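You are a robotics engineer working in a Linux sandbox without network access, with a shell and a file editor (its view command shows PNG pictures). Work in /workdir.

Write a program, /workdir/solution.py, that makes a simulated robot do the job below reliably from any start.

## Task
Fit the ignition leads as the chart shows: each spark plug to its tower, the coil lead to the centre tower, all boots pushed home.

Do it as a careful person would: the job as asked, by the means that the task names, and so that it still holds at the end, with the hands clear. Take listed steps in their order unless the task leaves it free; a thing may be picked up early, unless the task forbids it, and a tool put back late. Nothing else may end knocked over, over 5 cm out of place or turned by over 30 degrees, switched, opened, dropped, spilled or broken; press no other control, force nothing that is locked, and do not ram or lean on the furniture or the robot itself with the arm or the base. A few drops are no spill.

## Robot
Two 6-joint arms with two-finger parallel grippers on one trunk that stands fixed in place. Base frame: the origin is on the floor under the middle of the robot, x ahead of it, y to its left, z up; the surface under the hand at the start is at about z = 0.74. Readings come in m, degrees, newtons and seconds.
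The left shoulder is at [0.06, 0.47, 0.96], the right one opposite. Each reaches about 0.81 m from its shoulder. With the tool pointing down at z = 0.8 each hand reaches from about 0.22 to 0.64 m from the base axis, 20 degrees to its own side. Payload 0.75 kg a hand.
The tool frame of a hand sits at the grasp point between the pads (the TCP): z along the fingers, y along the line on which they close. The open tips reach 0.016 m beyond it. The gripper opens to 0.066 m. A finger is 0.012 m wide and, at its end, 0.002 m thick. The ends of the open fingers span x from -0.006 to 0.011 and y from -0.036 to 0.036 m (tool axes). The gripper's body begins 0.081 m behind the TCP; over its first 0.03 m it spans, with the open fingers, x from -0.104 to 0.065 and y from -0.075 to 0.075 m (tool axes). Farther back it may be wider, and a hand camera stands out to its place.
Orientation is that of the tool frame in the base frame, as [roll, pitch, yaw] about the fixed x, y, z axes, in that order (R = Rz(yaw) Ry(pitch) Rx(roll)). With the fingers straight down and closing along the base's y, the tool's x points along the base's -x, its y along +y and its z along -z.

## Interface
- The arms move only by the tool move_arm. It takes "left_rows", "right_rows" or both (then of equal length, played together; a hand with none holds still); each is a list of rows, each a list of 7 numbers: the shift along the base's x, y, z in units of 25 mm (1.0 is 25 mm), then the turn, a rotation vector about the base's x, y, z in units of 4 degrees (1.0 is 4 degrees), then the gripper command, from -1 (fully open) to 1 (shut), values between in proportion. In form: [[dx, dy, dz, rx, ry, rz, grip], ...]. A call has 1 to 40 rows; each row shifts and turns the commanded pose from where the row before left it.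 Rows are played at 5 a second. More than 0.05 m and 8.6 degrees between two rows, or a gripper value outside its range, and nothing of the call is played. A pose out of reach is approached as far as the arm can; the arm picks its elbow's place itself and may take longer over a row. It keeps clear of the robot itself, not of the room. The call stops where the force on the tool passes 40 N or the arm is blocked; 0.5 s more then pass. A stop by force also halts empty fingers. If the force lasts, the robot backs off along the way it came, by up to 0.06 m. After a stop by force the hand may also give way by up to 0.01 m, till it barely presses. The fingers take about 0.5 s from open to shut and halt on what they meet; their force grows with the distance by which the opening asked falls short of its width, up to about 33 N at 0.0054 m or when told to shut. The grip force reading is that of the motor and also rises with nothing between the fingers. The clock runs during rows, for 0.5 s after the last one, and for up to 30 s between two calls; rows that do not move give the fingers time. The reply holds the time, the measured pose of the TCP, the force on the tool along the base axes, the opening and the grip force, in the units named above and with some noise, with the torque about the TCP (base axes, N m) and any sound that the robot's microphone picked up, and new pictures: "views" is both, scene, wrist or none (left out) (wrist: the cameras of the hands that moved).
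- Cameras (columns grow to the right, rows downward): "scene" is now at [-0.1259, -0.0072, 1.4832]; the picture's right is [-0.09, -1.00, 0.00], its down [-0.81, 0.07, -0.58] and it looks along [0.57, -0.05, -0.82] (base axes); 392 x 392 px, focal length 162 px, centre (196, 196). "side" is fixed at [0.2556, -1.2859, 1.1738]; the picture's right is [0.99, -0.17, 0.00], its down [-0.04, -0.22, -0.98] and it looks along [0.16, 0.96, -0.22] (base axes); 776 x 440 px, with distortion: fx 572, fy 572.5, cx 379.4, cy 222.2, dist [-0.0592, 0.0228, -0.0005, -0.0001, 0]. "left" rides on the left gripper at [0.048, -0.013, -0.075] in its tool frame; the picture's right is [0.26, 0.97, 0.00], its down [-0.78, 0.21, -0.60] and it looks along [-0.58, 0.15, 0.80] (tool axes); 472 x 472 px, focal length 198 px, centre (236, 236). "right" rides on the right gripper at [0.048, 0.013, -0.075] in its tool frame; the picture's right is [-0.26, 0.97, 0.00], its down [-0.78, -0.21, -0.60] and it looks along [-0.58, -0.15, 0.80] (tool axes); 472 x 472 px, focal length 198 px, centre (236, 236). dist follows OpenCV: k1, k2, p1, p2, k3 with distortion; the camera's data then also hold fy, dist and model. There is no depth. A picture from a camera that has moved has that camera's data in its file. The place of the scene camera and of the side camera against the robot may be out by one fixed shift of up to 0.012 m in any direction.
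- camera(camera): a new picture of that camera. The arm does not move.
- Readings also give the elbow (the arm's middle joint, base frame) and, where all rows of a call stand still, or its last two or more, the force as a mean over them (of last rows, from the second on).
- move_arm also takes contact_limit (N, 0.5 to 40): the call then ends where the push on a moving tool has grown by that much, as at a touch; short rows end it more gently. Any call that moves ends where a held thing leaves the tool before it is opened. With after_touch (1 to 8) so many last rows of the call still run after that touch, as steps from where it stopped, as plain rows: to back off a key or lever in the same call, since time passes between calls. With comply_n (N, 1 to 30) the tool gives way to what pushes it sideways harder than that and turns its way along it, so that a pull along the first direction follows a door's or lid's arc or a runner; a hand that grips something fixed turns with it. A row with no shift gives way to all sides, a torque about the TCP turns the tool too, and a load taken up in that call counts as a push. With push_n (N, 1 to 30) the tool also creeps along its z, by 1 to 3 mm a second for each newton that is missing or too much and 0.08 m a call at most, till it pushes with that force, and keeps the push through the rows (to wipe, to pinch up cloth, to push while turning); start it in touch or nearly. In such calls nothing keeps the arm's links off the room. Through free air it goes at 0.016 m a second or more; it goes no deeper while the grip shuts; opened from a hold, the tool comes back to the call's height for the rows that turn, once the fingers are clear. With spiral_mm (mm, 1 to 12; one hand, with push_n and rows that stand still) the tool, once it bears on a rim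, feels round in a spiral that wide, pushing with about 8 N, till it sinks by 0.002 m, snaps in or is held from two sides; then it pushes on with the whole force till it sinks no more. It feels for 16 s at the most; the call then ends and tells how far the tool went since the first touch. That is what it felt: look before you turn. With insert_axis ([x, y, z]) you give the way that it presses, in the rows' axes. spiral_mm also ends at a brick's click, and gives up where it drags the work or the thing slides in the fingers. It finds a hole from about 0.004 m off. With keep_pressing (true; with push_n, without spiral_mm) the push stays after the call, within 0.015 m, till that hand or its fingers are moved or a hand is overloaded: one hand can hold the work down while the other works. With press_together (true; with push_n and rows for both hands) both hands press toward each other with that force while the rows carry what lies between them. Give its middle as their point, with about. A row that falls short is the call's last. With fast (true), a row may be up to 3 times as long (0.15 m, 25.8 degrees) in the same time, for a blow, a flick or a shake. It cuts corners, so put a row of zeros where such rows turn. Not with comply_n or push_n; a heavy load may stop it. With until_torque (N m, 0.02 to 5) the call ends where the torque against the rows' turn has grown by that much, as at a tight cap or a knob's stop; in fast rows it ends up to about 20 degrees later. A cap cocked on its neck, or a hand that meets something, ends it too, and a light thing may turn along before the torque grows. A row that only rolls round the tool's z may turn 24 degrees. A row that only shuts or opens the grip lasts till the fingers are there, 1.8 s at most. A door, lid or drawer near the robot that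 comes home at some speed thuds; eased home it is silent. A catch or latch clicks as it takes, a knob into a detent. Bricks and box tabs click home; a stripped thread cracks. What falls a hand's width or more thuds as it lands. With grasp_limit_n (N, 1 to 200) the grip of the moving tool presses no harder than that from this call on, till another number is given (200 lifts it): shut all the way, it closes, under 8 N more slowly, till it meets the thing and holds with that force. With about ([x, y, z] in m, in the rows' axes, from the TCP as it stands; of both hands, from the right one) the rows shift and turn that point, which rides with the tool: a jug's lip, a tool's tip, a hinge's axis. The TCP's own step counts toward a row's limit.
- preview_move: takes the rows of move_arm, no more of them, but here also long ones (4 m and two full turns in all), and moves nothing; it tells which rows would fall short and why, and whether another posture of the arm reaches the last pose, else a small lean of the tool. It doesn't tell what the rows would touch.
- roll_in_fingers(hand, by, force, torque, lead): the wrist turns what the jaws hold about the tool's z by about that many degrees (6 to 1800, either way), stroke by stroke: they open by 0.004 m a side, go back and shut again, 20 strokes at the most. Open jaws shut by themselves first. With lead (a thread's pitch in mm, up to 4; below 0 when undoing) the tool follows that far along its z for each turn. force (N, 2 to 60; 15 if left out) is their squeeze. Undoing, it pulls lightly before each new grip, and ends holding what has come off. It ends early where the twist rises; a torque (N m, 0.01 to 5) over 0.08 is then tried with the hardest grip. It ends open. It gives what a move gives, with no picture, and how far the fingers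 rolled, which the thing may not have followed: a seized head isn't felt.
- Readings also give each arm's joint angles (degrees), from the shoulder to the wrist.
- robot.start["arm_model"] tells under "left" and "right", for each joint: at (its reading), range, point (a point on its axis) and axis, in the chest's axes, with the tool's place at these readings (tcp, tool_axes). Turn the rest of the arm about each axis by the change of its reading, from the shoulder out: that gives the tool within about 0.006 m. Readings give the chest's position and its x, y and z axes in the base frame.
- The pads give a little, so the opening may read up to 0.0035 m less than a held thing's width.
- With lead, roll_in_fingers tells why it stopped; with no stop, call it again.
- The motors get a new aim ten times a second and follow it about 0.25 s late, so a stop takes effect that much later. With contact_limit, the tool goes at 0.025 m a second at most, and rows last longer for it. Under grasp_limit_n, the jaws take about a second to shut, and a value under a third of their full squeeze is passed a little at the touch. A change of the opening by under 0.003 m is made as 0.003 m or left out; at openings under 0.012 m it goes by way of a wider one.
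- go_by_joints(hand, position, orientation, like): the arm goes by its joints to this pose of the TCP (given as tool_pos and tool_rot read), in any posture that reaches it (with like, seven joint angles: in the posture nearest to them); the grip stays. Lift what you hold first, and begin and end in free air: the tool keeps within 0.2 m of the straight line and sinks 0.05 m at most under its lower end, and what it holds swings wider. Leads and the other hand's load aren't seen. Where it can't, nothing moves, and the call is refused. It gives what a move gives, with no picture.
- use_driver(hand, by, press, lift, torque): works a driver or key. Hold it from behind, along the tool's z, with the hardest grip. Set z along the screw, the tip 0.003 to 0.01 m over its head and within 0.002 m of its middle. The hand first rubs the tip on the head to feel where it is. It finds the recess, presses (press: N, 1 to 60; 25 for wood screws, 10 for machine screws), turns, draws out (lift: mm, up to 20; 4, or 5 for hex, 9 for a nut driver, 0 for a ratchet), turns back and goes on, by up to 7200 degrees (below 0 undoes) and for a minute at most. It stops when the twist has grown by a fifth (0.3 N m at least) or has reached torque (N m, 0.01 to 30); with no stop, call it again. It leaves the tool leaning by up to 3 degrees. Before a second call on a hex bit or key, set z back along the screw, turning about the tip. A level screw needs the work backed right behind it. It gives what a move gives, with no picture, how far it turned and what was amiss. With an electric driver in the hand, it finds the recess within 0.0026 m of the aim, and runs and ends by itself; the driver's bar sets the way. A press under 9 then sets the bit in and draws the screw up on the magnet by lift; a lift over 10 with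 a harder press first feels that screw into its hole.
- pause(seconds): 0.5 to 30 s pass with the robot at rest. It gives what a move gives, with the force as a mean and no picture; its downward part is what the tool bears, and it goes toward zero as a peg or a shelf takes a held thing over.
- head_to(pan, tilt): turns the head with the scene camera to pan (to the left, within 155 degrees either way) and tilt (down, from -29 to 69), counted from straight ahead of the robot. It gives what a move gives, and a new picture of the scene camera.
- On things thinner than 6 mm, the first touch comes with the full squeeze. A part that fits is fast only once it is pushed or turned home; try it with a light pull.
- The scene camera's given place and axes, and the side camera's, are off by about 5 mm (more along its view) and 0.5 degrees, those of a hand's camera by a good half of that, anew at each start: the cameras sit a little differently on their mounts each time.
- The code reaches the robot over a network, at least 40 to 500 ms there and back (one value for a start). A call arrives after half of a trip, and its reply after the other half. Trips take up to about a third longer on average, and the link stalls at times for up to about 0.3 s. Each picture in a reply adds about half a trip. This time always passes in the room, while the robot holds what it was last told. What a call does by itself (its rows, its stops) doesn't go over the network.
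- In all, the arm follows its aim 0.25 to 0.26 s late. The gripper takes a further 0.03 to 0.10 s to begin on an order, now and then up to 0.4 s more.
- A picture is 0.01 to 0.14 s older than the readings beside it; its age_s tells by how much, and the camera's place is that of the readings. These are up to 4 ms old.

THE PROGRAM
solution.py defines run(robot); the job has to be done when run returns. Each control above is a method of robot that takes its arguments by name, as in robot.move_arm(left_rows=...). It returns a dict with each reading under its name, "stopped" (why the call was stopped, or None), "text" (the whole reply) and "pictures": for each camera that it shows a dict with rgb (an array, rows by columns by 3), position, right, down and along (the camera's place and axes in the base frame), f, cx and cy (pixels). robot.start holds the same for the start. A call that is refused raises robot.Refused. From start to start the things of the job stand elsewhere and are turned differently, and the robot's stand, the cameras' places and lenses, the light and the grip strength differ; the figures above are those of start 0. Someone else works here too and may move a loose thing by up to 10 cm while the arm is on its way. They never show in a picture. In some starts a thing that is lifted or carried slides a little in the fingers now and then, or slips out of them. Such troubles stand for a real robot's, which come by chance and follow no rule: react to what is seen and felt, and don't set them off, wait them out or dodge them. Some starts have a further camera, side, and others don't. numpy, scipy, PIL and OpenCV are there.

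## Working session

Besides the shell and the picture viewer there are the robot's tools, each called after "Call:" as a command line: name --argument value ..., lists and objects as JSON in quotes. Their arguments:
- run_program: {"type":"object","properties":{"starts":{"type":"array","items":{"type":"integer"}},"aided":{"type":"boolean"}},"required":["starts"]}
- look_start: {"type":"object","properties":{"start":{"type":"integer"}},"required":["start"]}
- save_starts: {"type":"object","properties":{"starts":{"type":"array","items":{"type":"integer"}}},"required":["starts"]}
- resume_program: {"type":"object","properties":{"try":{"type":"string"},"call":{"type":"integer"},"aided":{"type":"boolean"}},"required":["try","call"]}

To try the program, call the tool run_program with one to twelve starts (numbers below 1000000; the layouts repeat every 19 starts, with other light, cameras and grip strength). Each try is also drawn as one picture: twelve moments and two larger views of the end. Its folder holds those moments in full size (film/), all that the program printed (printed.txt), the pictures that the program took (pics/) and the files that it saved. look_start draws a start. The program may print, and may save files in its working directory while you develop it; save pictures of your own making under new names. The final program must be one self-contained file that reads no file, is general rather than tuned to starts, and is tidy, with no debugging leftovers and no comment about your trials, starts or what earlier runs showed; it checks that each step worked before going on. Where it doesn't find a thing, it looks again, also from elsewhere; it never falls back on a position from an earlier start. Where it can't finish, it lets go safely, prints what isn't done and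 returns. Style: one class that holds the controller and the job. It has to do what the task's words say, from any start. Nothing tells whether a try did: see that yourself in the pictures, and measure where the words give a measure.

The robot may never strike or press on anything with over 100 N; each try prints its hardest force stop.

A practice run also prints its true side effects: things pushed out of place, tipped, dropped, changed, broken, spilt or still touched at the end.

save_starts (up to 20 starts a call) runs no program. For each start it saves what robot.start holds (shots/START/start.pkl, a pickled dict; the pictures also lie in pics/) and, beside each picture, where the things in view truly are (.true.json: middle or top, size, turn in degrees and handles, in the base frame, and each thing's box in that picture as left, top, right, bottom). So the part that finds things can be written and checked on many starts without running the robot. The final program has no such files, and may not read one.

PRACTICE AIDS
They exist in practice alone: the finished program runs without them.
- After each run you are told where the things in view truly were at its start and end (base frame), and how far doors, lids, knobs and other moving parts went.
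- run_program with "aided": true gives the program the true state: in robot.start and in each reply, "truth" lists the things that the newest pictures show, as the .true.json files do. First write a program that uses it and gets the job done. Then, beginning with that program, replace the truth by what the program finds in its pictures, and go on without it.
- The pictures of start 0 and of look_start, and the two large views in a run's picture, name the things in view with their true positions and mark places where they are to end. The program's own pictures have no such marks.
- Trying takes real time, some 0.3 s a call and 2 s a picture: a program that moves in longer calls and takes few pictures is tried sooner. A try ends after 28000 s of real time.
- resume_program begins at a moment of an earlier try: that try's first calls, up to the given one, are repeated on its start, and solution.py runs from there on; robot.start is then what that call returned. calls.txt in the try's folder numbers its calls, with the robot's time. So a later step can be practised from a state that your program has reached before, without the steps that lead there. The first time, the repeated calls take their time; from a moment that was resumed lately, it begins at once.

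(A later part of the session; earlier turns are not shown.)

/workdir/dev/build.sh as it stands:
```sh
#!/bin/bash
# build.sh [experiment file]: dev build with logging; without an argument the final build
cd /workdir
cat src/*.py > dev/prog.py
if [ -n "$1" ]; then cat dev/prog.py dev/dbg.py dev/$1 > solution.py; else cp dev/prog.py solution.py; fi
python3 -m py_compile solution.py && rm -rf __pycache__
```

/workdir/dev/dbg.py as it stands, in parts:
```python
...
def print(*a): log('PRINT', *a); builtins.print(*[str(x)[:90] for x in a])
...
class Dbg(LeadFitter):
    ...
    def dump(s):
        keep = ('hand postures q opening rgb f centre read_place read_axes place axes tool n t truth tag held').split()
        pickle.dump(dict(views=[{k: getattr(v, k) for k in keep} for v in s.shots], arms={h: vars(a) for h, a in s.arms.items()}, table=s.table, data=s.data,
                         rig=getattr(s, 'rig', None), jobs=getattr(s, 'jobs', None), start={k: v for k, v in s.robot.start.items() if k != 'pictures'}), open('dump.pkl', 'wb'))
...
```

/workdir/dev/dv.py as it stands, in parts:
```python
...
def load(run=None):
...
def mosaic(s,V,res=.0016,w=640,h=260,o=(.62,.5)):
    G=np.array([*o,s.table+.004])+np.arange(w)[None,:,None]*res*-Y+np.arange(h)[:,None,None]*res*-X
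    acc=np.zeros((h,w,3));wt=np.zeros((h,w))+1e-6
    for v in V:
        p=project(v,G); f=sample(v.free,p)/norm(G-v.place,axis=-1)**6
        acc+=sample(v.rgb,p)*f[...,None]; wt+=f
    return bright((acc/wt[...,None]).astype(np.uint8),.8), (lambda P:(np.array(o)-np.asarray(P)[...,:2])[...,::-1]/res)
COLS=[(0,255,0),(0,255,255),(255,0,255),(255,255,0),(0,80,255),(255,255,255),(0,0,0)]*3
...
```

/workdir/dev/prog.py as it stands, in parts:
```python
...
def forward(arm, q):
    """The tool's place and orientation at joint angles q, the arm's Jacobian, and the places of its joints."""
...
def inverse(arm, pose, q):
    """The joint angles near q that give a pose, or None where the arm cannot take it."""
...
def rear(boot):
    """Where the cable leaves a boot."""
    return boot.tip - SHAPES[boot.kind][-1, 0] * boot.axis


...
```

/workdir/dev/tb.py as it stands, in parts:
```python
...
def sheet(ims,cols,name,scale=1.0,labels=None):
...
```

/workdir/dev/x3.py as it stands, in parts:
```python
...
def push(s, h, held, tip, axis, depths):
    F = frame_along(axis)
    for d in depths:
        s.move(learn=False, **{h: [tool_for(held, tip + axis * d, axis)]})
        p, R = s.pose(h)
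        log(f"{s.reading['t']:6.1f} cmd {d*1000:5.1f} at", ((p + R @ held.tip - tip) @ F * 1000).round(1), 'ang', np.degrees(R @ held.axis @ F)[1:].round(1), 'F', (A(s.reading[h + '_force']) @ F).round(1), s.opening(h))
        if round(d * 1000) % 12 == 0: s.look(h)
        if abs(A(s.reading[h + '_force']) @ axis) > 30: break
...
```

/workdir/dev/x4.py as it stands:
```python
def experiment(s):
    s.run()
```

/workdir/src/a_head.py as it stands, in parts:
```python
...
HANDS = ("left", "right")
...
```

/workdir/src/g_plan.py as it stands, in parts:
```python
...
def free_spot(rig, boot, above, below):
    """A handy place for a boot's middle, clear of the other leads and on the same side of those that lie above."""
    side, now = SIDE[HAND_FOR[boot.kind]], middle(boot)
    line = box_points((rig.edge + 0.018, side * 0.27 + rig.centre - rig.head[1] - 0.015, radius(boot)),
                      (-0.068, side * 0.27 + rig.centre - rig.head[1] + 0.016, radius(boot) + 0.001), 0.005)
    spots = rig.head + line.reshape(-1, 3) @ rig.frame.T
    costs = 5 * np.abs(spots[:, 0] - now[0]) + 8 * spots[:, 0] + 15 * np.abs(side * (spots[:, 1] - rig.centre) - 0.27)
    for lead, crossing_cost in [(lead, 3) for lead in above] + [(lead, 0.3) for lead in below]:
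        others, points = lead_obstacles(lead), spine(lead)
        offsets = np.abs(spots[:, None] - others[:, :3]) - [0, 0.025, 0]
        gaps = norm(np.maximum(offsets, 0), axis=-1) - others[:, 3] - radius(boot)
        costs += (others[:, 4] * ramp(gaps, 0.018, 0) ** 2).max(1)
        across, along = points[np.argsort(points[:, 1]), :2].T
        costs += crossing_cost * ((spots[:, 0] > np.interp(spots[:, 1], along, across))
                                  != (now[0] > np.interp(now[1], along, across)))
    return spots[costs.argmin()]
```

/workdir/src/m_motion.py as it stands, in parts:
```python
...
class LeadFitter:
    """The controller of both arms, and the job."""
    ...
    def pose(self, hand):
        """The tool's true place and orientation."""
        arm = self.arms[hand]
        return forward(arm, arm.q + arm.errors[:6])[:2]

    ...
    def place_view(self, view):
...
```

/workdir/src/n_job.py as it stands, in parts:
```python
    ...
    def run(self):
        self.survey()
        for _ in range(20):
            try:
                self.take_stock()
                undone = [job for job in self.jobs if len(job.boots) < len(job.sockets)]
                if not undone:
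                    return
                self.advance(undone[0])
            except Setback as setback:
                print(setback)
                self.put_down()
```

```bash
cd /workdir && sed -i 's/+ 8 \* spots\[:, 0\]/+ 3 * spots[:, 0]/; s/rig.edge + 0.018, side/rig.edge + 0.024, side/' src/g_plan.py && sed -i 's/for _ in range(20):/for _ in range(14):/' src/n_job.py && dev/build.sh x4.py
```

```text
(no output)
```

Call:
run_program --starts '[0,4,7,14]' --aided true

```text
start 0: the program ran to its end; ended at 637 s after 332 calls; force stops 0; side effects: none; picture: runs/009_start0/film.png
truly, at the start (base frame, m): plug lead middle [0.322, 0.073, 0.745]; plug boot middle [0.337, 0.343, 0.749], turned -3.0 degrees; tower boot middle [0.308, -0.189, 0.75], turned 177.0 degrees; plug lead middle [0.446, -0.1, 0.745]; plug boot middle [0.454, 0.17, 0.749], turned -2.0 degrees; tower boot middle [0.438, -0.362, 0.75], turned 178.0 degrees; plug lead middle [0.478, 0.061, 0.745]; plug boot middle [0.48, 0.332, 0.749], turned 0.0 degrees; tower boot middle [0.476, -0.201, 0.75], turned 180.0 degrees; plug lead middle [0.402, 0.092, 0.745]; plug boot middle [0.387, 0.362, 0.749], turned 3.0 degrees; tower boot middle [0.416, -0.169, 0.75], turned -177.0 degrees; coil lead middle [0.444, -0.413, 0.753]; tower boot middle [0.352, -0.38, 0.75], turned 88.0 degrees
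truly, at the end (base frame, m): plug lead middle [0.316, -0.011, 0.745]; plug boot middle [0.336, 0.259, 0.749], turned -5.0 degrees; tower boot middle [0.304, -0.273, 0.75], turned 179.0 degrees; plug lead middle [0.333, -0.024, 0.749]; plug boot middle [0.294, 0.243, 0.749], turned -168.0 degrees; tower boot middle [0.334, -0.284, 0.75], turned 169.0 degrees; plug lead middle [0.381, -0.045, 0.745]; plug boot middle [0.359, 0.224, 0.749], turned 5.0 degrees; tower boot middle [0.379, -0.306, 0.75], turned 172.0 degrees; plug lead middle [0.378, 0.007, 0.749]; plug boot middle [0.385, 0.277, 0.75], turned -4.0 degrees; tower boot middle [0.37, -0.255, 0.751], turned -170.0 degrees; coil lead middle [0.444, -0.413, 0.753]; tower boot middle [0.352, -0.38, 0.75], turned 88.0 degrees

start 4: the program ran to its end; ended at 548 s after 302 calls; force stops 0; side effects: none; picture: runs/009_start4/film.png
truly, at the start (base frame, m): plug lead middle [0.408, 0.13, 0.747]; plug boot middle [0.357, 0.395, 0.749], turned 9.0 degrees; tower boot middle [0.456, -0.127, 0.751], turned -178.0 degrees; plug lead middle [0.354, -0.013, 0.745]; plug boot middle [0.354, 0.257, 0.749], turned 0.0 degrees; tower boot middle [0.354, -0.275, 0.75], turned 180.0 degrees; plug lead middle [0.399, 0.095, 0.75]; plug boot middle [0.435, 0.362, 0.749], turned 172.0 degrees; tower boot middle [0.39, -0.167, 0.75], turned 180.0 degrees; plug lead middle [0.428, 0.005, 0.745]; plug boot middle [0.45, 0.273, 0.749], turned -3.0 degrees; tower boot middle [0.4, -0.255, 0.75], turned 178.0 degrees; coil lead middle [0.44, -0.405, 0.753]; tower boot middle [0.354, -0.363, 0.75], turned 89.0 degrees
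truly, at the end (base frame, m): plug lead middle [0.387, 0.0, 0.855]; plug boot middle [0.447, 0.208, 0.82], turned -78.0 degrees; tower boot middle [0.484, -0.197, 0.849], turned 133.0 degrees; plug lead middle [0.34, -0.035, 0.745]; plug boot middle [0.356, 0.231, 0.749], turned -13.0 degrees; tower boot middle [0.328, -0.295, 0.75], turned 167.0 degrees; plug lead middle [0.36, -0.01, 0.747]; plug boot middle [0.341, 0.258, 0.752], turned -14.0 degrees; tower boot middle [0.374, -0.271, 0.75], turned 178.0 degrees; plug lead middle [0.39, -0.018, 0.795]; plug boot middle [0.291, 0.178, 0.766], turned 92.0 degrees; tower boot middle [0.327, -0.225, 0.75], turned -43.0 degrees; coil lead middle [0.44, -0.405, 0.753]; tower boot middle [0.354, -0.363, 0.75], turned 89.0 degrees; firing order chart middle [0.778, -0.27, 0.873], turned -91.0 degrees
a red boot is no longer where it was seen
the left hand has no good hold of its cable part
the black boot of the lead of plug 1 did not snap home
the right hand cannot reach [ 0.5  -0.18  1.03]
the right hand cannot reach [ 0.5  -0.18  1.03]
the right hand cannot reach [ 0.5  -0.18  1.03]

start 7: the program did not end by itself; ended at 502 s after 223 calls; force stops 0; side effects: none; picture: runs/009_start7/film.png
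truly, at the start (base frame, m): plug lead middle [0.323, 0.09, 0.745]; plug boot middle [0.331, 0.36, 0.749], turned -2.0 degrees; tower boot middle [0.316, -0.172, 0.75], turned 178.0 degrees; plug lead middle [0.347, -0.022, 0.745]; plug boot middle [0.352, 0.248, 0.749], turned -1.0 degrees; tower boot middle [0.341, -0.284, 0.75], turned 179.0 degrees; plug lead middle [0.382, 0.065, 0.745]; plug boot middle [0.379, 0.335, 0.749], turned 1.0 degrees; tower boot middle [0.384, -0.197, 0.75], turned -179.0 degrees; plug lead middle [0.414, -0.058, 0.745]; plug boot middle [0.412, 0.212, 0.749], turned 0.0 degrees; tower boot middle [0.416, -0.32, 0.75], turned -180.0 degrees; coil lead middle [0.445, -0.413, 0.754]; tower boot middle [0.355, -0.376, 0.75], turned 85.0 degrees
truly, at the end (base frame, m): plug lead middle [0.323, 0.09, 0.745]; plug boot middle [0.331, 0.36, 0.749], turned -2.0 degrees; tower boot middle [0.316, -0.172, 0.75], turned 178.0 degrees; plug lead middle [0.347, -0.022, 0.745]; plug boot middle [0.352, 0.248, 0.749], turned -1.0 degrees; tower boot middle [0.341, -0.284, 0.75], turned 179.0 degrees; plug lead middle [0.382, 0.065, 0.745]; plug boot middle [0.379, 0.335, 0.749], turned 1.0 degrees; tower boot middle [0.384, -0.197, 0.75], turned -179.0 degrees; plug lead middle [0.414, -0.058, 0.745]; plug boot middle [0.412, 0.212, 0.749], turned 0.0 degrees; tower boot middle [0.416, -0.32, 0.75], turned -180.0 degrees; coil lead middle [0.445, -0.416, 0.754]; tower boot middle [0.35, -0.389, 0.75], turned 93.0 degrees
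the right hand cannot reach [ 0.38 -0.38  0.78]
the right hand cannot reach [ 0.39 -0.38  0.78]
the right hand cannot reach [ 0.38 -0.38  0.78]
the right hand cannot reach [ 0.38 -0.38  0.78]
the right hand cannot reach [ 0.38 -0.39  0.78]
the right hand cannot reach [ 0.38 -0.39  0.78]
the right hand cannot reach [ 0.38 -0.39  0.78]
the right hand cannot reach [ 0.38 -0.39  0.78]
the right hand cannot reach [ 0.39 -0.39  0.78]

start 14: the program ran to its end; ended at 484 s after 279 calls; force stops 1, the hardest at 40 N; side effects: none; picture: runs/009_start14/film.png
truly, at the start (base frame, m): plug lead middle [0.301, 0.024, 0.745]; plug boot middle [0.301, 0.294, 0.749], turned 0.0 degrees; tower boot middle [0.3, -0.238, 0.75], turned 180.0 degrees; plug lead middle [0.354, -0.013, 0.745]; plug boot middle [0.354, 0.257, 0.749], turned 0.0 degrees; tower boot middle [0.354, -0.275, 0.75], turned -180.0 degrees; plug lead middle [0.429, 0.074, 0.745]; plug boot middle [0.413, 0.343, 0.749], turned 3.0 degrees; tower boot middle [0.447, -0.188, 0.75], turned -176.0 degrees; plug lead middle [0.391, -0.013, 0.747]; plug boot middle [0.36, 0.254, 0.768], turned 32.0 degrees; tower boot middle [0.404, -0.274, 0.75], turned -179.0 degrees; coil lead middle [0.444, -0.409, 0.753]; tower boot middle [0.356, -0.377, 0.75], turned 95.0 degrees
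truly, at the end (base frame, m): plug lead middle [0.301, 0.024, 0.745]; plug boot middle [0.301, 0.294, 0.749], turned 0.0 degrees; tower boot middle [0.3, -0.238, 0.75], turned 180.0 degrees; plug lead middle [0.356, -0.006, 0.746]; plug boot middle [0.33, 0.263, 0.749], turned 2.0 degrees; tower boot middle [0.382, -0.264, 0.77], turned -148.0 degrees; plug lead middle [0.392, 0.004, 0.869]; plug boot middle [0.456, 0.21, 0.817], turned -131.0 degrees; tower boot middle [0.484, -0.196, 0.85], turned -118.0 degrees; plug lead middle [0.382, -0.01, 0.745]; plug boot middle [0.358, 0.259, 0.749], turned 9.0 degrees; tower boot middle [0.385, -0.272, 0.75], turned 179.0 degrees; coil lead middle [0.444, -0.409, 0.753]; tower boot middle [0.356, -0.377, 0.75], turned 95.0 degrees; firing order chart middle [0.805, -0.249, 0.873], turned -76.0 degrees
the two boots are not of one lead
a move was stopped: stopped in row 1 (left hand): the force on the tool passed its limit a
the right hand cannot reach [ 0.51 -0.17  1.03]
the right hand cannot reach [ 0.51 -0.17  1.03]
the right hand cannot reach [ 0.51 -0.17  1.03]
the right hand cannot reach [ 0.51 -0.17  1.03]
the right hand cannot reach [ 0.51 -0.17  1.03]
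```

```bash
cd /workdir; grep -v '^ *[0-9.]*       ' runs/009_start14/log.txt | cut -c1-190 | head -90
```

```text
  58.8 STOCK 0 cpu 6s views 24 - 31
  58.8 DRAG r[452 -187 752]h-89e10s0.93 -> [332 -284 750]
  58.8 PICK right r[452 -187 752]h-89e10s0.93 cost 1.3 slant 79 head -68 roll 5 front 0.437
  78.0    held right [4.4 0.0 12.6] slant 78 0.0125
 102.2 STOCK 1 cpu 7s views 34 - 41
 102.2 DRAG r[410 -273 749]h-88e-2s0.91 -> [392 -269 750]
 102.2 PICK right r[410 -273 749]h-88e-2s0.91 cost 0.3 slant 95 head -88 roll 0 front 0.410
 122.5    held right [3.1 0.0 9.3] slant 95 0.0125
 144.9 STOCK 2 cpu 7s views 44 - 51
 144.9 DRAG b[411 247 748]h81e-1s0.89 -> [384 271 749]
 144.9 PICK left b[411 247 748]h81e-1s0.89 cost 1.2 slant 120 head 81 roll 0 front 0.416
 165.0    held left [3.4 -0.0 8.1] slant 120 0.0168
 188.2 STOCK 3 cpu 6s views 54 - 61
 188.2 DRAG b[397 271 748]h87e1s0.66 -> [384 271 749]
 188.2 PICK left b[397 271 748]h87e1s0.66 cost 0.3 slant 95 head 87 roll 0 front 0.397
 208.3    held left [0.9 0.0 11.0] slant 96 0.0168
 230.5 STOCK 4 cpu 7s views 64 - 71
 230.5 DRAG r[358 -276 751]h-89e-8s0.82 -> [387 -269 750]
 230.5 PICK right c[357 -220 751]h-91e3s0.00 cost 3.4 slant 75 head -91 roll 0 front 0.358
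 251.5    held right [3.6 0.0 8.7] slant 75 0.0055
 274.6 STOCK 5 cpu 7s views 74 - 81
 274.6 FIT the lead of plug 1
 274.6 PICK right r[390 -268 770]h-82e20s0.83 cost 0.9 slant 55 head -77 roll 15 front 0.365
 274.6 PICK left b[391 271 749]h86e-5s0.92 cost 3.9 slant 75 head 85 roll 8 front 0.399
 295.5    held right [3.0 0.0 7.0] slant 55 0.0133
 295.5    held left [4.0 0.0 8.4] slant 75 0.0174
PRINT the two boots are not of one lead
 308.0    [reply] None ['heard: thud']
 328.2 STOCK 6 cpu 7s views 86 - 93
 328.2 DRAG b[336 235 750]h101e-0s0.93 -> [329 271 749]
 328.2 PICK left b[336 235 750]h101e-0s0.93 cost 0.5 slant 75 head 101 roll 0 front 0.340
 349.2    held left [3.6 0.0 8.4] slant 75 0.0177
 371.7 STOCK 7 cpu 6s views 96 - 103
 371.7 DRAG b[397 301 749]h83e-2s0.95 -> [384 286 749]
 371.7 PICK left b[397 301 749]h83e-2s0.95 cost 0.0 slant 75 head 83 roll 0 front 0.394
 392.4    held left [3.7 -0.0 8.3] slant 75 0.0168
 414.9 STOCK 8 cpu 6s views 106 - 113
 414.9 FIT the lead of plug 1
 414.9 PICK right r[351 -253 750]h-89e-5s0.94 cost 2.1 slant 55 head -90 roll 16 front 0.333
 414.9 PICK left b[385 289 749]h89e-2s0.92 cost 2.7 slant 75 head 88 roll 8 front 0.394
 435.6    held right [4.3 -0.0 14.0] slant 55 0.013
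 435.6    held left [3.5 0.0 8.5] slant 75 0.0174
 450.2 PUSH red -15
 462.4    [reply] None ['heard: snap']
 466.6 PUSH black 0
 479.2    [reply] None ['heard: snap']
 480.3    [reply] stopped in row 1 (left hand): the force on the tool passed its limit at 40 N (the readings are from after the stop); the commanded pose is now the measured one ['stops so f
 481.1    [reply] None ['stops so far: 1, the hardest at 40 N']
PRINT a move was stopped: stopped in row 1 (left hand): the force on the tool passed its limit at 40 N (the readings are from after the stop); the commanded pose is now the measured one
 482.3    [reply] None ['stops so far: 1, the hardest at 40 N']
 483.9    [reply] None ['stops so far: 1, the hardest at 40 N']
PRINT the right hand cannot reach [ 0.51 -0.17  1.03]
PRINT the right hand cannot reach [ 0.51 -0.17  1.03]
PRINT the right hand cannot reach [ 0.51 -0.17  1.03]
PRINT the right hand cannot reach [ 0.51 -0.17  1.03]
PRINT the right hand cannot reach [ 0.51 -0.17  1.03]
```

View /workdir/runs/009_start14/film.png

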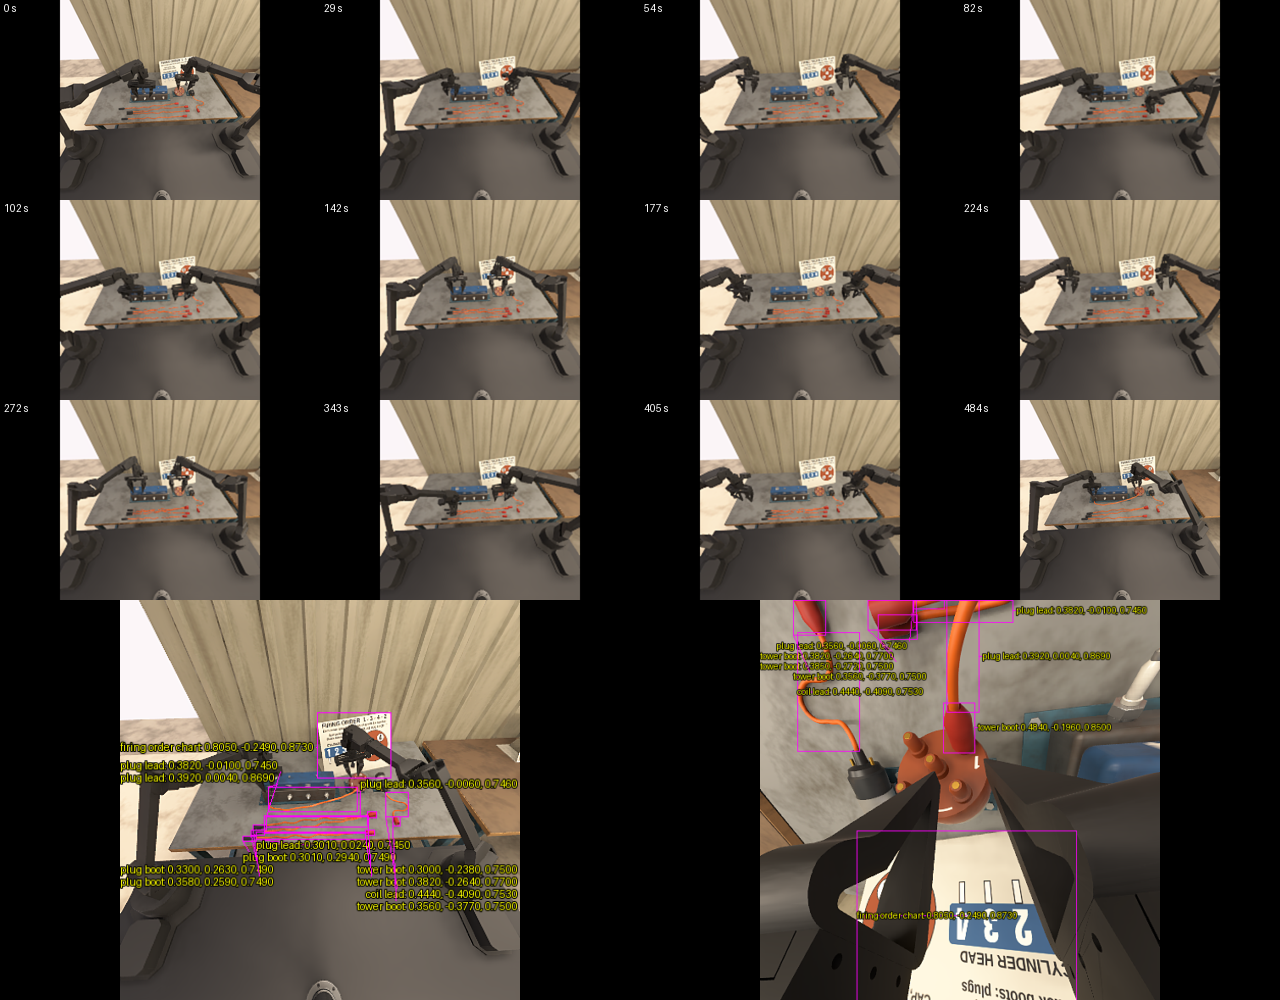

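```bash
cd /workdir/dev && cat >> dv.py <<'E'
def full(run):
    import __main__
    d=sorted(glob.glob(f'/workdir/runs/*{run}/dump.pkl'))[-1]; D=pickle.load(open(d,'rb'))
    s=LeadFitter.__new__(LeadFitter); s.arms={h:Record(**a) for h,a in D['arms'].items()}; s.table=D['table']; s.data=D['data']; s.dir=d[:-9]; s.rig=D['rig']; s.jobs=D['jobs']
    class Lazy(list):
        def __getitem__(L,k):
            if isinstance(k,slice): return [L[i] for i in range(*k.indices(len(L)))]
            v=list.__getitem__(L,k)
            if not hasattr(v,'free'): s.place_view(v)
            return v
    V=Lazy(Record(**v,features=None) for v in D['views'])
    s.stocks=[(ns,[Record(course=l['course'],doubt=l['doubt'],ends={k:Record(**e) for k,e in l['ends'].items()}) for l in L]) for ns,L in s.data['stocks']]
    return s,V
def draw_leads(im,px,L):
    for l,c in zip(L,COLS):
        cv2.polylines(im,[np.int32(px(l.course)*16)],False,c,1,cv2.LINE_AA,4)
        for e in l.ends.values(): cv2.line(im,*[tuple(np.int32(px(q)*16)) for q in (e.tip,rear(e))],c,2,cv2.LINE_AA,4)
def stock_sheet(run,which=None,name='mos',cols=3):
    s,V=full(run); ims=[];lab=[]
    for k,(ns,L) in enumerate(s.stocks):
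        if which is None or k in which:
            im,px=mosaic(s,[V[n] for n in ns],.0022,430,170,(.57,.47)); draw_leads(im,px,L); ims.append(im); lab.append(k)
    if name: sheet(ims,cols,name,labels=lab)
    return ims,lab
E
cat > t.py <<'E'
from dv import *
a,b=stock_sheet('009_start14',name=None); c,d=stock_sheet('009_start0',range(12),name=None)
sheet(a+c,3,'mos',labels=b+d)
E
python3 t.py; cd ..; awk '$1>435' runs/009_start14/log.txt | grep -v PRINT | cut -c1-125 | head -75
```

```text
 435.6    held right [4.3 -0.0 14.0] slant 55 0.013
 435.6    held left [3.5 0.0 8.5] slant 75 0.0174
 437.5       lift_lead l at [386 281 799] err [0.1 0.3 -1.0] [-0.   0.4 -0.1] F [-0. -0. -3.] op 0.0174
 437.5       lift_lead r at [348 -237 800] err [1.0 0.6 0.2] [ 0.3 -0.1 -0. ] F [ 2.  4. -4.] op 0.013
 438.8       lift_lead l at [386 278 810] err [0.3 0.2 0.9] [ 0.  -0.2  0.1] F [ 5. -4. -3.] op 0.0174
 438.8       lift_lead r at [352 -234 813] err [0.7 -0.7 -0.4] [-0.1 -0.5  0. ] F [-3. -4.  1.] op 0.013
 439.6       lift_lead l at [386 280 809] err [-0.1 -1.0 0.1] [-0.1  0.1  0.2] F [ 6. -5. -3.] op 0.0174
 439.6       lift_lead r at [351 -237 814] err [-0.2 0.0 -0.1] [-0.1  0.1  0. ] F [ 4.  5. -2.] op 0.013
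 440.4       lift_lead l at [386 282 809] err [-0.2 -1.9 0.4] [-0.2 -0.  -0.2] F [ 5. -6. -2.] op 0.0174
 440.4       lift_lead r at [351 -238 814] err [-0.2 1.7 0.3] [ 0.1  0.  -0.1] F [ 4.  6. -2.] op 0.013
 441.2       lift_lead l at [386 284 809] err [-0.6 -3.4 0.6] [-0.4 -0.1 -0.4] F [ 5. -8. -2.] op 0.0174
 441.2       lift_lead r at [351 -240 814] err [-0.3 3.1 0.7] [0.4 0.  0. ] F [ 5.  8. -3.] op 0.013
 442.1       lift_lead l at [385 285 810] err [-1.4 -5.3 1.0] [-0.6 -0.2 -0.5] F [ 5. -9. -2.] op 0.0174
 442.1       lift_lead r at [350 -240 815] err [-0.7 5.4 1.3] [ 0.6 -0.1  0.1] F [ 5.  9. -3.] op 0.013
 444.7       lift_lead l at [338 268 990] err [2.3 -1.9 0.9] [-0.  -0.  -0.3] F [ 0.  0. -4.] op 0.0174
 444.7       lift_lead r at [339 -246 996] err [3.5 2.5 2.2] [-0.1  0.1  0.6] F [-0. -0. -4.] op 0.013
 448.8       picked r at [463 -184 941] err [-0.4 1.3 -1.8] [ 1.6 -0.3 -1.1] F [-7. -5. -2.] op 0.013
 448.8       picked l at [407 217 897] err [-0.6 1.3 -0.8] [-1.6  0.5  0.7] F [-6.  3. -0.] op 0.0174
 450.2       picked r at [463 -184 889] err [-0.8 0.5 -3.5] [ 0.4 -0.   0.2] F [2. 2. 1.] op 0.013
 450.2       picked l at [406 215 849] err [-1.8 -1.4 1.0] [-0.4 -0.  -0.1] F [ 2. -1.  2.] op 0.0174
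 450.2 PUSH red -15
 452.0       push_home r at [469 -185 886] err [-0.5 -0.3 -0.2] [-0.1  0.1  0.2] F [-8. -5. -2.] op 0.0168
 452.8       push_home r at [474 -185 881] err [-0.9 0.2 0.1] [-0.2  0.   0.1] F [-7. -4. -1.] op 0.0197
 453.6       push_home r at [478 -186 878] err [-0.2 -0.9 0.0] [ 0.   0.2 -0.2] F [-8. -5. -1.] op 0.0197
 454.4       push_home r at [482 -185 875] err [0.4 0.8 -0.1] [ 0.1 -0.  -0.1] F [-7. -4. -1.] op 0.0197
 455.1       push_home r at [485 -184 873] err [0.8 1.6 0.2] [ 0.2 -0.2 -0.2] F [-8. -4.  0.] op 0.0197
 455.9       push_home r at [487 -184 872] err [-0.8 1.7 1.9] [ 0.1 -0.1 -0.2] F [-11.  -6.   2.] op 0.0197
 456.7       push_home r at [489 -184 870] err [-1.4 2.0 2.5] [ 0.1  0.  -0.2] F [-14.  -7.   4.] op 0.0197
 457.5       push_home r at [490 -183 869] err [-3.1 2.3 4.5] [0.1 0.  0.1] F [-17.  -8.   8.] op 0.0197
 458.3       push_home r at [491 -182 869] err [-4.9 3.3 7.3] [ 0.3 -0.   0.5] F [-19.  -8.  11.] op 0.0197
 459.1       push_home r at [495 -182 869] err [-4.5 4.0 10.1] [ 0.4 -0.   0.7] F [-25. -12.  14.] op 0.0197
 459.9       push_home r at [497 -182 868] err [-5.3 4.1 12.4] [ 0.4 -0.   0.6] F [-26. -14.  16.] op 0.0197
 460.7       push_home r at [501 -182 867] err [-4.5 3.8 13.5] [ 0.5 -0.3  0.3] F [-23. -11.  17.] op 0.0194
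 461.6       push_home r at [504 -182 865] err [-4.0 3.8 14.1] [ 0.6 -0.4  0.4] F [-23. -10.  16.] op 0.0191
 462.4    [reply] None ['heard: snap']
 462.4       push_home r at [510 -183 864] err [-1.0 3.4 16.0] [ 0.9 -1.2 -0.1] F [-23. -11.  18.] op 0.0145
 463.2       push_home r at [509 -183 864] err [4.8 2.4 9.5] [ 1.1 -1.7 -0.1] F [12.  8.  5.] op 0.0145
 465.8       release r at [515 -175 918] err [2.4 -1.1 -1.0] [ 0.2 -0.4 -0.1] F [-8. -7. -1.] op 0.0275
 466.6 PUSH black 0
 468.7       push_home l at [415 216 843] err [-0.8 -0.3 -1.8] [0.3 0.1 0. ] F [-6.  2.  1.] op 0.0171
 469.5       push_home l at [422 217 842] err [-0.5 0.8 -0.0] [-0.2  0.2  0.4] F [-7.  2. -2.] op 0.0171
 470.3       push_home l at [427 216 839] err [-0.3 0.0 -0.6] [0.2 0.  0.1] F [-5.  3. -1.] op 0.0171
 471.3       push_home l at [431 215 839] err [0.5 -1.3 0.6] [-0.  -0.1 -0.3] F [-6.  2.  0.] op 0.0171
 472.1       push_home l at [435 216 837] err [0.4 -0.3 0.3] [-0.   0.  -0.3] F [-7.  4.  1.] op 0.0171
 472.9       push_home l at [438 216 836] err [-0.2 -0.8 1.2] [-0.   0.  -0.3] F [-8.  4.  1.] op 0.0171
 473.6       push_home l at [440 215 836] err [-2.1 -1.1 2.8] [-0.1 -0.  -0.2] F [-11.   5.   6.] op 0.0171
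 474.4       push_home l at [444 216 834] err [-1.0 -0.6 2.3] [-0.1  0.1 -0.3] F [-10.   6.   5.] op 0.0171
 475.3       push_home l at [448 216 832] err [-0.6 -0.5 1.8] [ 0.  -0.  -0.2] F [-12.   6.   6.] op 0.0171
 476.1       push_home l at [450 216 831] err [-2.4 -0.8 3.0] [ 0.1  0.2 -0.2] F [-17.   8.   8.] op 0.0171
 476.9       push_home l at [452 216 831] err [-4.8 -1.1 4.0] [ 0.2  0.4 -0.3] F [-20.   9.  13.] op 0.0171
 477.6       push_home l at [453 216 830] err [-7.2 -1.2 5.2] [ 0.4  0.8 -0.4] F [-25.  13.  16.] op 0.0171
 478.4       push_home l at [454 215 830] err [-9.7 -1.5 6.4] [ 0.5  1.3 -0.5] F [-30.  14.  19.] op 0.0171
 479.2    [reply] None ['heard: snap']
 479.2       push_home l at [458 216 828] err [-9.7 -1.2 6.2] [ 0.5  1.4 -0.5] F [-29.  14.  18.] op 0.0171
 480.3    [reply] stopped in row 1 (left hand): the force on the tool passed its limit at 40 N (the readings are from after t
 481.1    [reply] None ['stops so far: 1, the hardest at 40 N']
 482.3    [reply] None ['stops so far: 1, the hardest at 40 N']
 483.9    [reply] None ['stops so far: 1, the hardest at 40 N']
 483.9       release l at [471 214 879] err [0.2 -0.6 -6.5] [-0.   0.6 -0.2] F [-1.  0. -3.] op 0.0249
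```

View /workdir/v/mos.png

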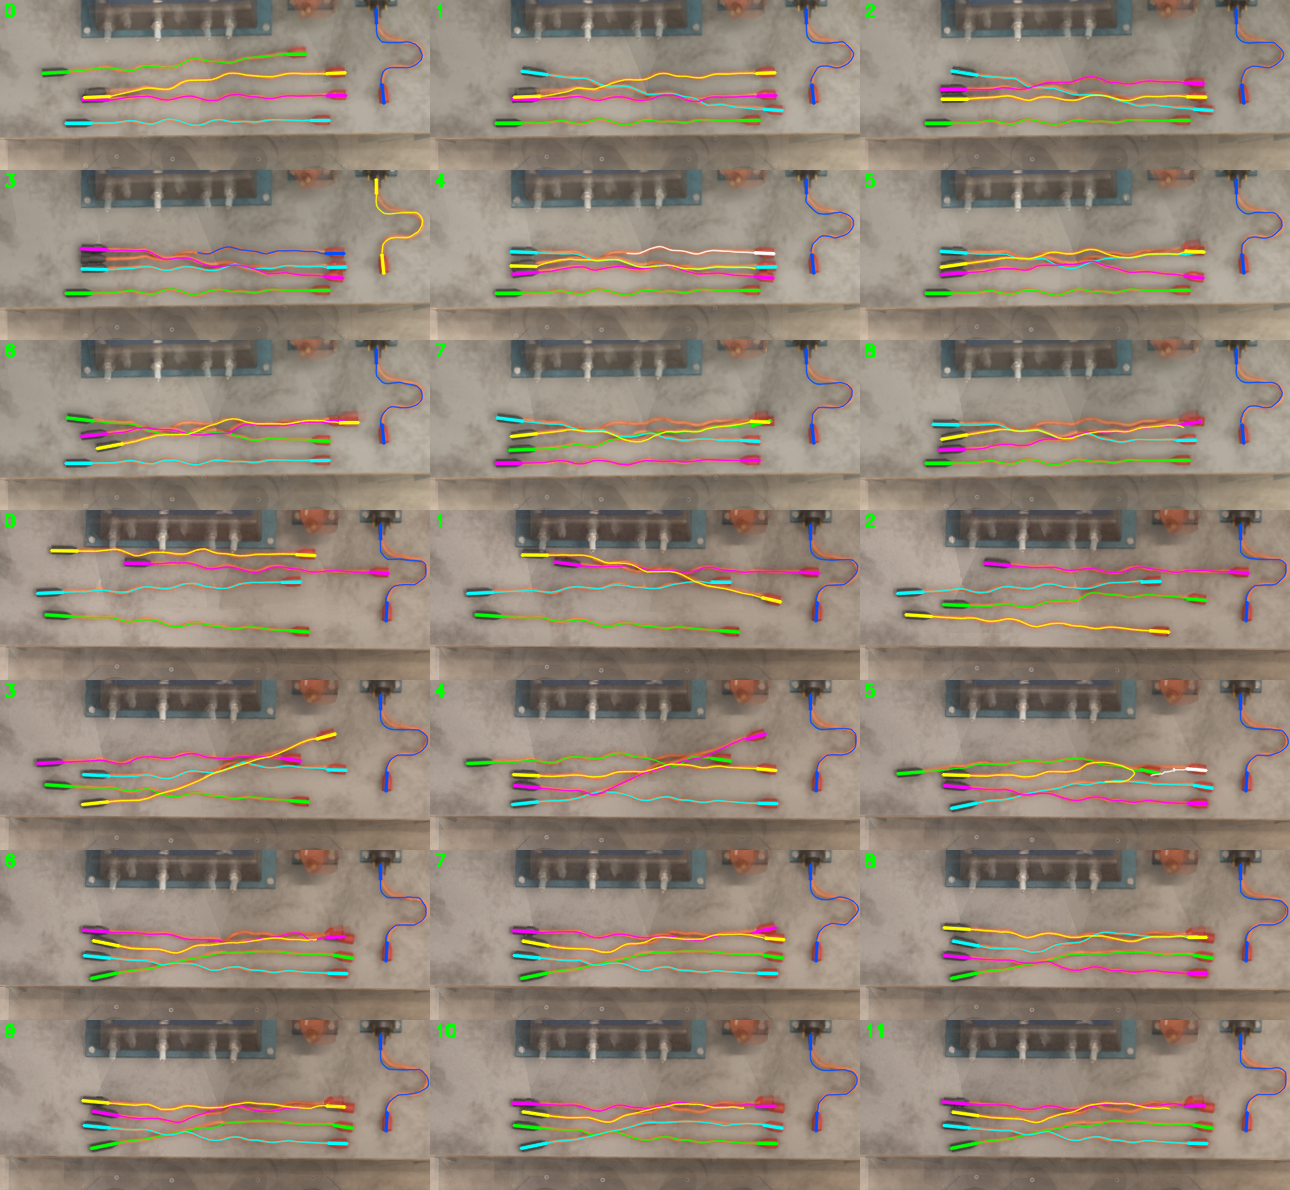

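```bash
cd /workdir/dev
cat > t.py <<'E'
from dv import *
for run in ('009_start14','009_start4','009_start0'):
    s,V=full(run)
    for h in HANDS:
        a=s.arms[h]; D=[];T=[]
        for t,hh,tag,q,cmd,F,M,op,b in s.data['moves']:
            if hh!=h: continue
            qc=inverse(a,cmd,q)
            if qc is None: continue
            J=forward(a,q)[2]; D.append(qc-q); T.append(J.T@np.r_[F,M])
        D=np.array(D);T=np.array(T); o=[]
        for j in range(6):
            A=np.c_[D[:,j],np.ones(len(D))]; c=np.linalg.lstsq(A,-T[:,j],rcond=None)[0]; o.append(f"{c[0]:.0f}({c[1]:.2f},{np.std(A@c+T[:,j]):.2f})")
        print(run,h,len(D),*o)
E
python3 t.py; cd ..; grep -v '^ *[0-9.]*       ' runs/009_start4/log.txt | grep -v STOCK | cut -c1-130 | tail -32;  grep -v '^ *[0-9.]*       ' runs/009_start7/log.txt | cut -c1-150 | tail -12; grep -A22 'PUSH black' runs/009_start4/log.txt | cut -c1-120 | head -22
```

```text
009_start14 left 130 15(-0.19,0.47) 28(-0.02,1.04) 99(0.48,1.32) 2(-0.04,0.19) -29(-0.48,1.55) 0(-0.02,0.05)
009_start14 right 121 29(-0.24,0.48) 32(0.09,1.25) 72(0.40,1.17) 4(-0.03,0.20) -56(-0.85,1.56) 0(-0.01,0.04)
009_start4 left 127 25(-0.26,0.51) 15(-0.14,0.94) 84(0.40,1.54) 5(-0.03,0.27) -33(-0.78,1.66) 0(-0.02,0.05)
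009_start4 right 126 9(-0.16,0.40) 14(0.17,1.09) 85(-0.27,1.17) 1(-0.04,0.17) -32(-0.58,1.32) 0(-0.01,0.04)
009_start0 left 138 3(-0.11,0.33) 21(0.00,0.93) 52(0.79,1.08) 0(0.00,0.13) -45(-0.20,0.68) -0(-0.00,0.02)
009_start0 right 124 6(-0.09,0.33) 7(0.00,0.68) 78(0.44,1.09) 0(0.01,0.17) -40(-0.32,0.87) -0(-0.00,0.02)
PRINT a red boot is no longer where it was seen
 221.8 DRAG b[404 275 752]h81e-10s0.91 -> [365 283 750]
 221.8 PICK left c[395 213 766]h83e-7s0.00 cost 2.4 slant 75 head 83 roll 0 front 0.394
 241.1    held left [3.3 0.0 9.1] slant 75 0.0
PRINT the left hand has no good hold of its cable part
 260.9 DRAG b[404 275 752]h81e-11s0.90 -> [300 272 750]
 260.9 PICK left c[395 183 761]h88e1s0.00 cost 2.5 slant 75 head 88 roll 0 front 0.394
 280.8    held left [4.1 0.0 8.5] slant 75 0.006
 304.8 DRAG r[387 -154 752]h-78e-1s0.94 -> [389 -272 751]
 304.8 PICK right r[387 -154 752]h-78e-1s0.94 cost 0.7 slant 95 head -78 roll -8 front 0.396
 324.6    held right [2.0 0.0 10.8] slant 95 0.0127
 347.8 DRAG b[402 272 750]h77e2s0.89 -> [380 268 750]
 347.8 PICK left b[402 272 750]h77e2s0.89 cost 1.2 slant 76 head 57 roll 1 front 0.392
 367.2    held left [4.9 0.0 7.9] slant 75 0.0168
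 390.5 DRAG r[403 -270 751]h-79e-6s0.81 -> [389 -272 751]
 390.5 PICK right c[395 -227 753]h-81e4s0.00 cost 2.0 slant 75 head -81 roll 0 front 0.392
 410.3    held right [3.7 0.0 7.7] slant 75 0.0055
 433.2 DRAG r[342 -298 752]h-96e-11s0.91 -> [319 -273 751]
 433.2 PICK right c[353 -214 758]h-92e1s0.00 cost 2.5 slant 75 head -92 roll 0 front 0.354
 453.4    held right [2.8 0.0 8.1] slant 75 0.006
 476.8 FIT the lead of plug 1
 476.8 PICK right r[324 -242 766]h-82e-2s0.82 cost 1.8 slant 55 head -82 roll 16 front 0.301
 476.8 PICK left b[383 297 750]h84e-0s0.95 cost 0.2 slant 65 head 84 roll 0 front 0.379
 497.1    held right [3.4 0.0 7.4] slant 55 0.0139
 497.1    held left [4.1 0.0 7.7] slant 65 0.017
 513.5 PUSH red -20
 522.5    [reply] None ['heard: snap']
 527.7 PUSH black 0
PRINT the black boot of the lead of plug 1 did not snap home
PRINT the right hand cannot reach [ 0.5  -0.18  1.03]
PRINT the right hand cannot reach [ 0.5  -0.18  1.03]
PRINT the right hand cannot reach [ 0.5  -0.18  1.03]
 380.3    held right [3.9 -0.0 8.1] slant 95 0.0124
PRINT the right hand cannot reach [ 0.38 -0.39  0.78]
 404.4 STOCK 7 cpu 7s views 94 - 101
 404.4 DRAG r[350 -389 746]h-180e2s0.86 -> [375 -277 747]
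 404.4 PICK right r[350 -389 746]h-180e2s0.86 cost 0.3 slant 95 head -180 roll 0 front 0.354
 429.0    held right [1.6 -0.0 9.0] slant 95 0.0124
PRINT the right hand cannot reach [ 0.38 -0.39  0.78]
 453.3 STOCK 8 cpu 7s views 104 - 111
 453.3 DRAG r[350 -391 746]h-179e1s0.82 -> [385 -278 747]
 453.3 PICK right r[350 -391 746]h-179e1s0.82 cost 0.5 slant 95 head -179 roll 0 front 0.354
 478.4    held right [4.5 0.0 7.8] slant 95 0.0124
PRINT the right hand cannot reach [ 0.39 -0.39  0.78]
 527.7 PUSH black 0
 529.9       push_home l at [415 214 844] err [-0.5 0.8 -1.6] [ 0.1 -0.  -0.1] F [-6.  2. -1.] op 0.0168
 530.7       push_home l at [422 213 844] err [0.2 -0.7 1.0] [ 0.2  0.2 -0.1] F [-6.  4.  1.] op 0.0168
 531.5       push_home l at [427 213 841] err [0.8 0.0 0.1] [0.  0.2 0.1] F [-4.  4.  1.] op 0.0168
 532.3       push_home l at [431 213 839] err [0.6 -0.8 -0.4] [-0.  -0.4 -0.2] F [-4.  3.  1.] op 0.0168
 533.1       push_home l at [434 213 837] err [0.5 -0.9 -0.3] [-0.1 -0.3 -0.1] F [-6.  4. -1.] op 0.0168
 533.9       push_home l at [436 213 836] err [-0.9 -0.9 -0.5] [-0.  -0.2 -0. ] F [-6.  4. -1.] op 0.0168
 534.7       push_home l at [440 213 834] err [-1.4 -0.4 -0.4] [-0.1 -0.2 -0. ] F [-5.  4.  0.] op 0.0168
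 535.5       push_home l at [443 213 832] err [-1.6 -0.3 -0.8] [-0.1 -0.1 -0.1] F [-5.  4. -0.] op 0.0168
 536.3       push_home l at [444 213 831] err [-4.1 -0.4 -0.4] [ 0.   0.2 -0. ] F [-10.   6.   3.] op 0.0168
 537.1       push_home l at [446 213 831] err [-6.5 -0.5 1.1] [0.1 0.5 0.2] F [-16.   8.   7.] op 0.0168
 537.9       push_home l at [446 213 830] err [-9.2 -1.1 2.0] [0.3 0.7 0.2] F [-22.  10.  10.] op 0.017
 538.7       push_home l at [448 212 829] err [-11.5 -1.6 2.6] [0.4 1.3 0.5] F [-30.  15.  17.] op 0.0173
 539.5       push_home l at [453 213 826] err [-10.1 -1.3 1.2] [0.3 1.2 0.4] F [-28.  14.  16.] op 0.0168
 540.3       push_home l at [456 213 824] err [-10.4 -0.9 0.7] [0.4 1.3 0.2] F [-27.  13.  14.] op 0.017
 541.1       push_home l at [459 213 823] err [-11.0 -1.0 0.6] [0.3 1.2 0.1] F [-25.  14.  13.] op 0.0168
 541.9       push_home l at [464 213 820] err [-10.1 -0.7 -0.6] [ 0.3  1.1 -0.1] F [-23.  11.  11.] op 0.017
 542.7       push_home l at [468 213 818] err [-10.1 -0.8 -1.0] [ 0.3  1.1 -0.3] F [-25.  13.   9.] op 0.0168
 543.5       push_home l at [472 214 816] err [-9.8 -0.6 -1.6] [ 0.3  1.1 -0.5] F [-24.  12.  10.] op 0.0168
 544.3       push_home l at [472 214 816] err [-3.6 -0.3 -4.1] [ 0.   0.6 -0.2] F [ 4. -5. -2.] op 0.0166
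PRINT the black boot of the lead of plug 1 did not snap home
 548.0       release l at [471 214 873] err [-0.6 -0.5 -3.9] [ 0.2 -0.2 -0.1] F [-0.  1. -3.] op 0.0247
```

```bash
cd /workdir/dev && cat > t.py <<'E'
from dv import *
np.set_printoptions(precision=2)
for run,h,t0,t1 in (('009_start14','left',471,479.5),('009_start14','right',454,463)):
    s,V=full(run); a=s.arms[h]
    for t,hh,tag,q,cmd,F,M,op,b in s.data['moves']:
        if hh==h and t0<t<t1:
            qc=inverse(a,cmd,q); J=forward(a,q)[2]
            print(np.degrees(qc-q),'JF',-J[:3].T@F,'JM',-J[3:].T@M)
E
python3 t.py; grep -m3 -o '"text": "[^"]*' ../runs/009_start14/calls.txt | head -3; sed -n 260,263p ../runs/009_start14/calls.txt | cut -c1-300
```

```text
[-0.15  1.31 -1.36 -0.56  0.26 -0.28] JF [-0.66 -0.76 -2.13 -0.17 -1.25  0.  ] JM [ 0.08  0.13  0.13  0.01  0.14 -0.07]
[-0.03  1.3  -1.44 -0.61  0.21 -0.09] JF [-0.19 -0.69 -2.5   0.03 -1.56 -0.  ] JM [ 0.05  0.11  0.11  0.02  0.12 -0.05]
[-0.11  1.43 -1.48 -0.64  0.14  0.05] JF [-0.77 -0.58 -2.71 -0.19 -1.77  0.  ] JM [ 0.11  0.12  0.12  0.05  0.13 -0.11]
[-0.25  1.87 -1.93 -0.92  0.22 -0.14] JF [-1.07  1.11 -2.65 -0.34 -2.49  0.  ] JM [ 0.15  0.09  0.09  0.01  0.11 -0.15]
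[-0.1   1.65 -1.65 -0.97  0.06 -0.18] JF [-0.56  0.73 -2.75 -0.12 -2.41 -0.  ] JM [ 0.11  0.04  0.04 -0.05  0.05 -0.11]
[-0.13  1.58 -1.61 -0.81 -0.38 -0.37] JF [-0.79  0.92 -3.   -0.21 -2.69  0.  ] JM [ 0.18 -0.02 -0.02 -0.05 -0.01 -0.18]
[-0.26  1.81 -1.81 -0.85 -0.59 -0.45] JF [-1.24  1.17 -4.4  -0.34 -3.89  0.  ] JM [ 0.22 -0.01 -0.01 -0.05  0.01 -0.23]
[-0.42  2.05 -2.08 -0.87 -0.83 -0.54] JF [-1.8   3.07 -4.31 -0.59 -4.71  0.  ] JM [ 0.19 -0.1  -0.1   0.01 -0.08 -0.21]
[-0.56  2.28 -2.31 -0.92 -1.19 -0.62] JF [-1.62  3.92 -5.42 -0.48 -5.97  0.  ] JM [ 0.19 -0.14 -0.14  0.04 -0.12 -0.22]
[-0.68  2.43 -2.39 -1.06 -1.75 -0.6 ] JF [-2.3   4.73 -6.31 -0.73 -7.09  0.  ] JM [ 0.18 -0.16 -0.16  0.03 -0.14 -0.21]
[-0.62  2.38 -2.37 -1.11 -1.83 -0.57] JF [-1.85  4.48 -6.12 -0.56 -6.87  0.  ] JM [ 0.16 -0.24 -0.24  0.   -0.22 -0.19]
[-0.08  1.24 -1.83 -0.55  0.59 -0.01] JF [-0.15 -1.16 -2.22 -0.22 -1.51 -0.  ] JM [ 0.07  0.11  0.11 -0.01  0.1  -0.08]
[-0.13  1.18 -1.66 -0.52  0.62 -0.1 ] JF [-0.53 -0.46 -1.95 -0.33 -1.67 -0.  ] JM [ 0.07  0.09  0.09  0.    0.08 -0.08]
[-0.24  1.51 -1.97 -0.53  0.48 -0.2 ] JF [-0.69 -0.16 -2.51 -0.41 -2.43 -0.  ] JM [ 0.1   0.07  0.07 -0.01  0.06 -0.11]
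[-0.28  1.46 -1.77 -0.59  0.15 -0.29] JF [-0.97  0.77 -2.76 -0.51 -3.27 -0.  ] JM [ 0.09  0.04  0.04  0.    0.02 -0.1 ]
[-0.41  2.   -2.4  -0.62 -0.18 -0.09] JF [-1.28  2.5  -2.47 -0.56 -4.02 -0.  ] JM [ 0.14 -0.36 -0.36 -0.   -0.38 -0.09]
[-0.59  2.55 -2.89 -0.66 -0.11  0.11] JF [-1.77  4.05 -2.01 -0.67 -4.5  -0.  ] JM [ 0.09 -0.35 -0.35 -0.06 -0.36 -0.02]
[-0.61  2.65 -2.52 -0.71 -0.43  0.42] JF [-1.72  4.87 -2.89 -0.67 -5.98 -0.  ] JM [ 0.   -0.19 -0.19 -0.   -0.19  0.03]
[-0.65  2.91 -2.59 -0.74 -0.69  0.46] JF [-1.24  5.83 -2.76 -0.44 -6.49 -0.  ] JM [ 0.01 -0.26 -0.26 -0.04 -0.26  0.04]
[-0.59  3.09 -2.7  -0.67 -0.52  0.02] JF [-1.52  6.3  -1.82 -0.48 -5.83 -0.  ] JM [ 0.11 -0.19 -0.19 -0.02 -0.21 -0.08]
[-0.56  3.24 -2.85 -0.71 -0.31  0.11] JF [-1.72  6.2  -1.66 -0.54 -5.66 -0.  ] JM [ 0.01 -0.23 -0.23 -0.15 -0.22  0.06]
[-0.38  3.44 -2.79 -0.57  0.14 -0.29] JF [-1.51  7.02 -1.22 -0.4  -5.74 -0.  ] JM [ 0.09  0.41  0.41  0.18  0.39 -0.19]
260 467.5 s move_arm
261 467.6 s camera
262 468.7 s move_arm
263 469.5 s move_arm
```

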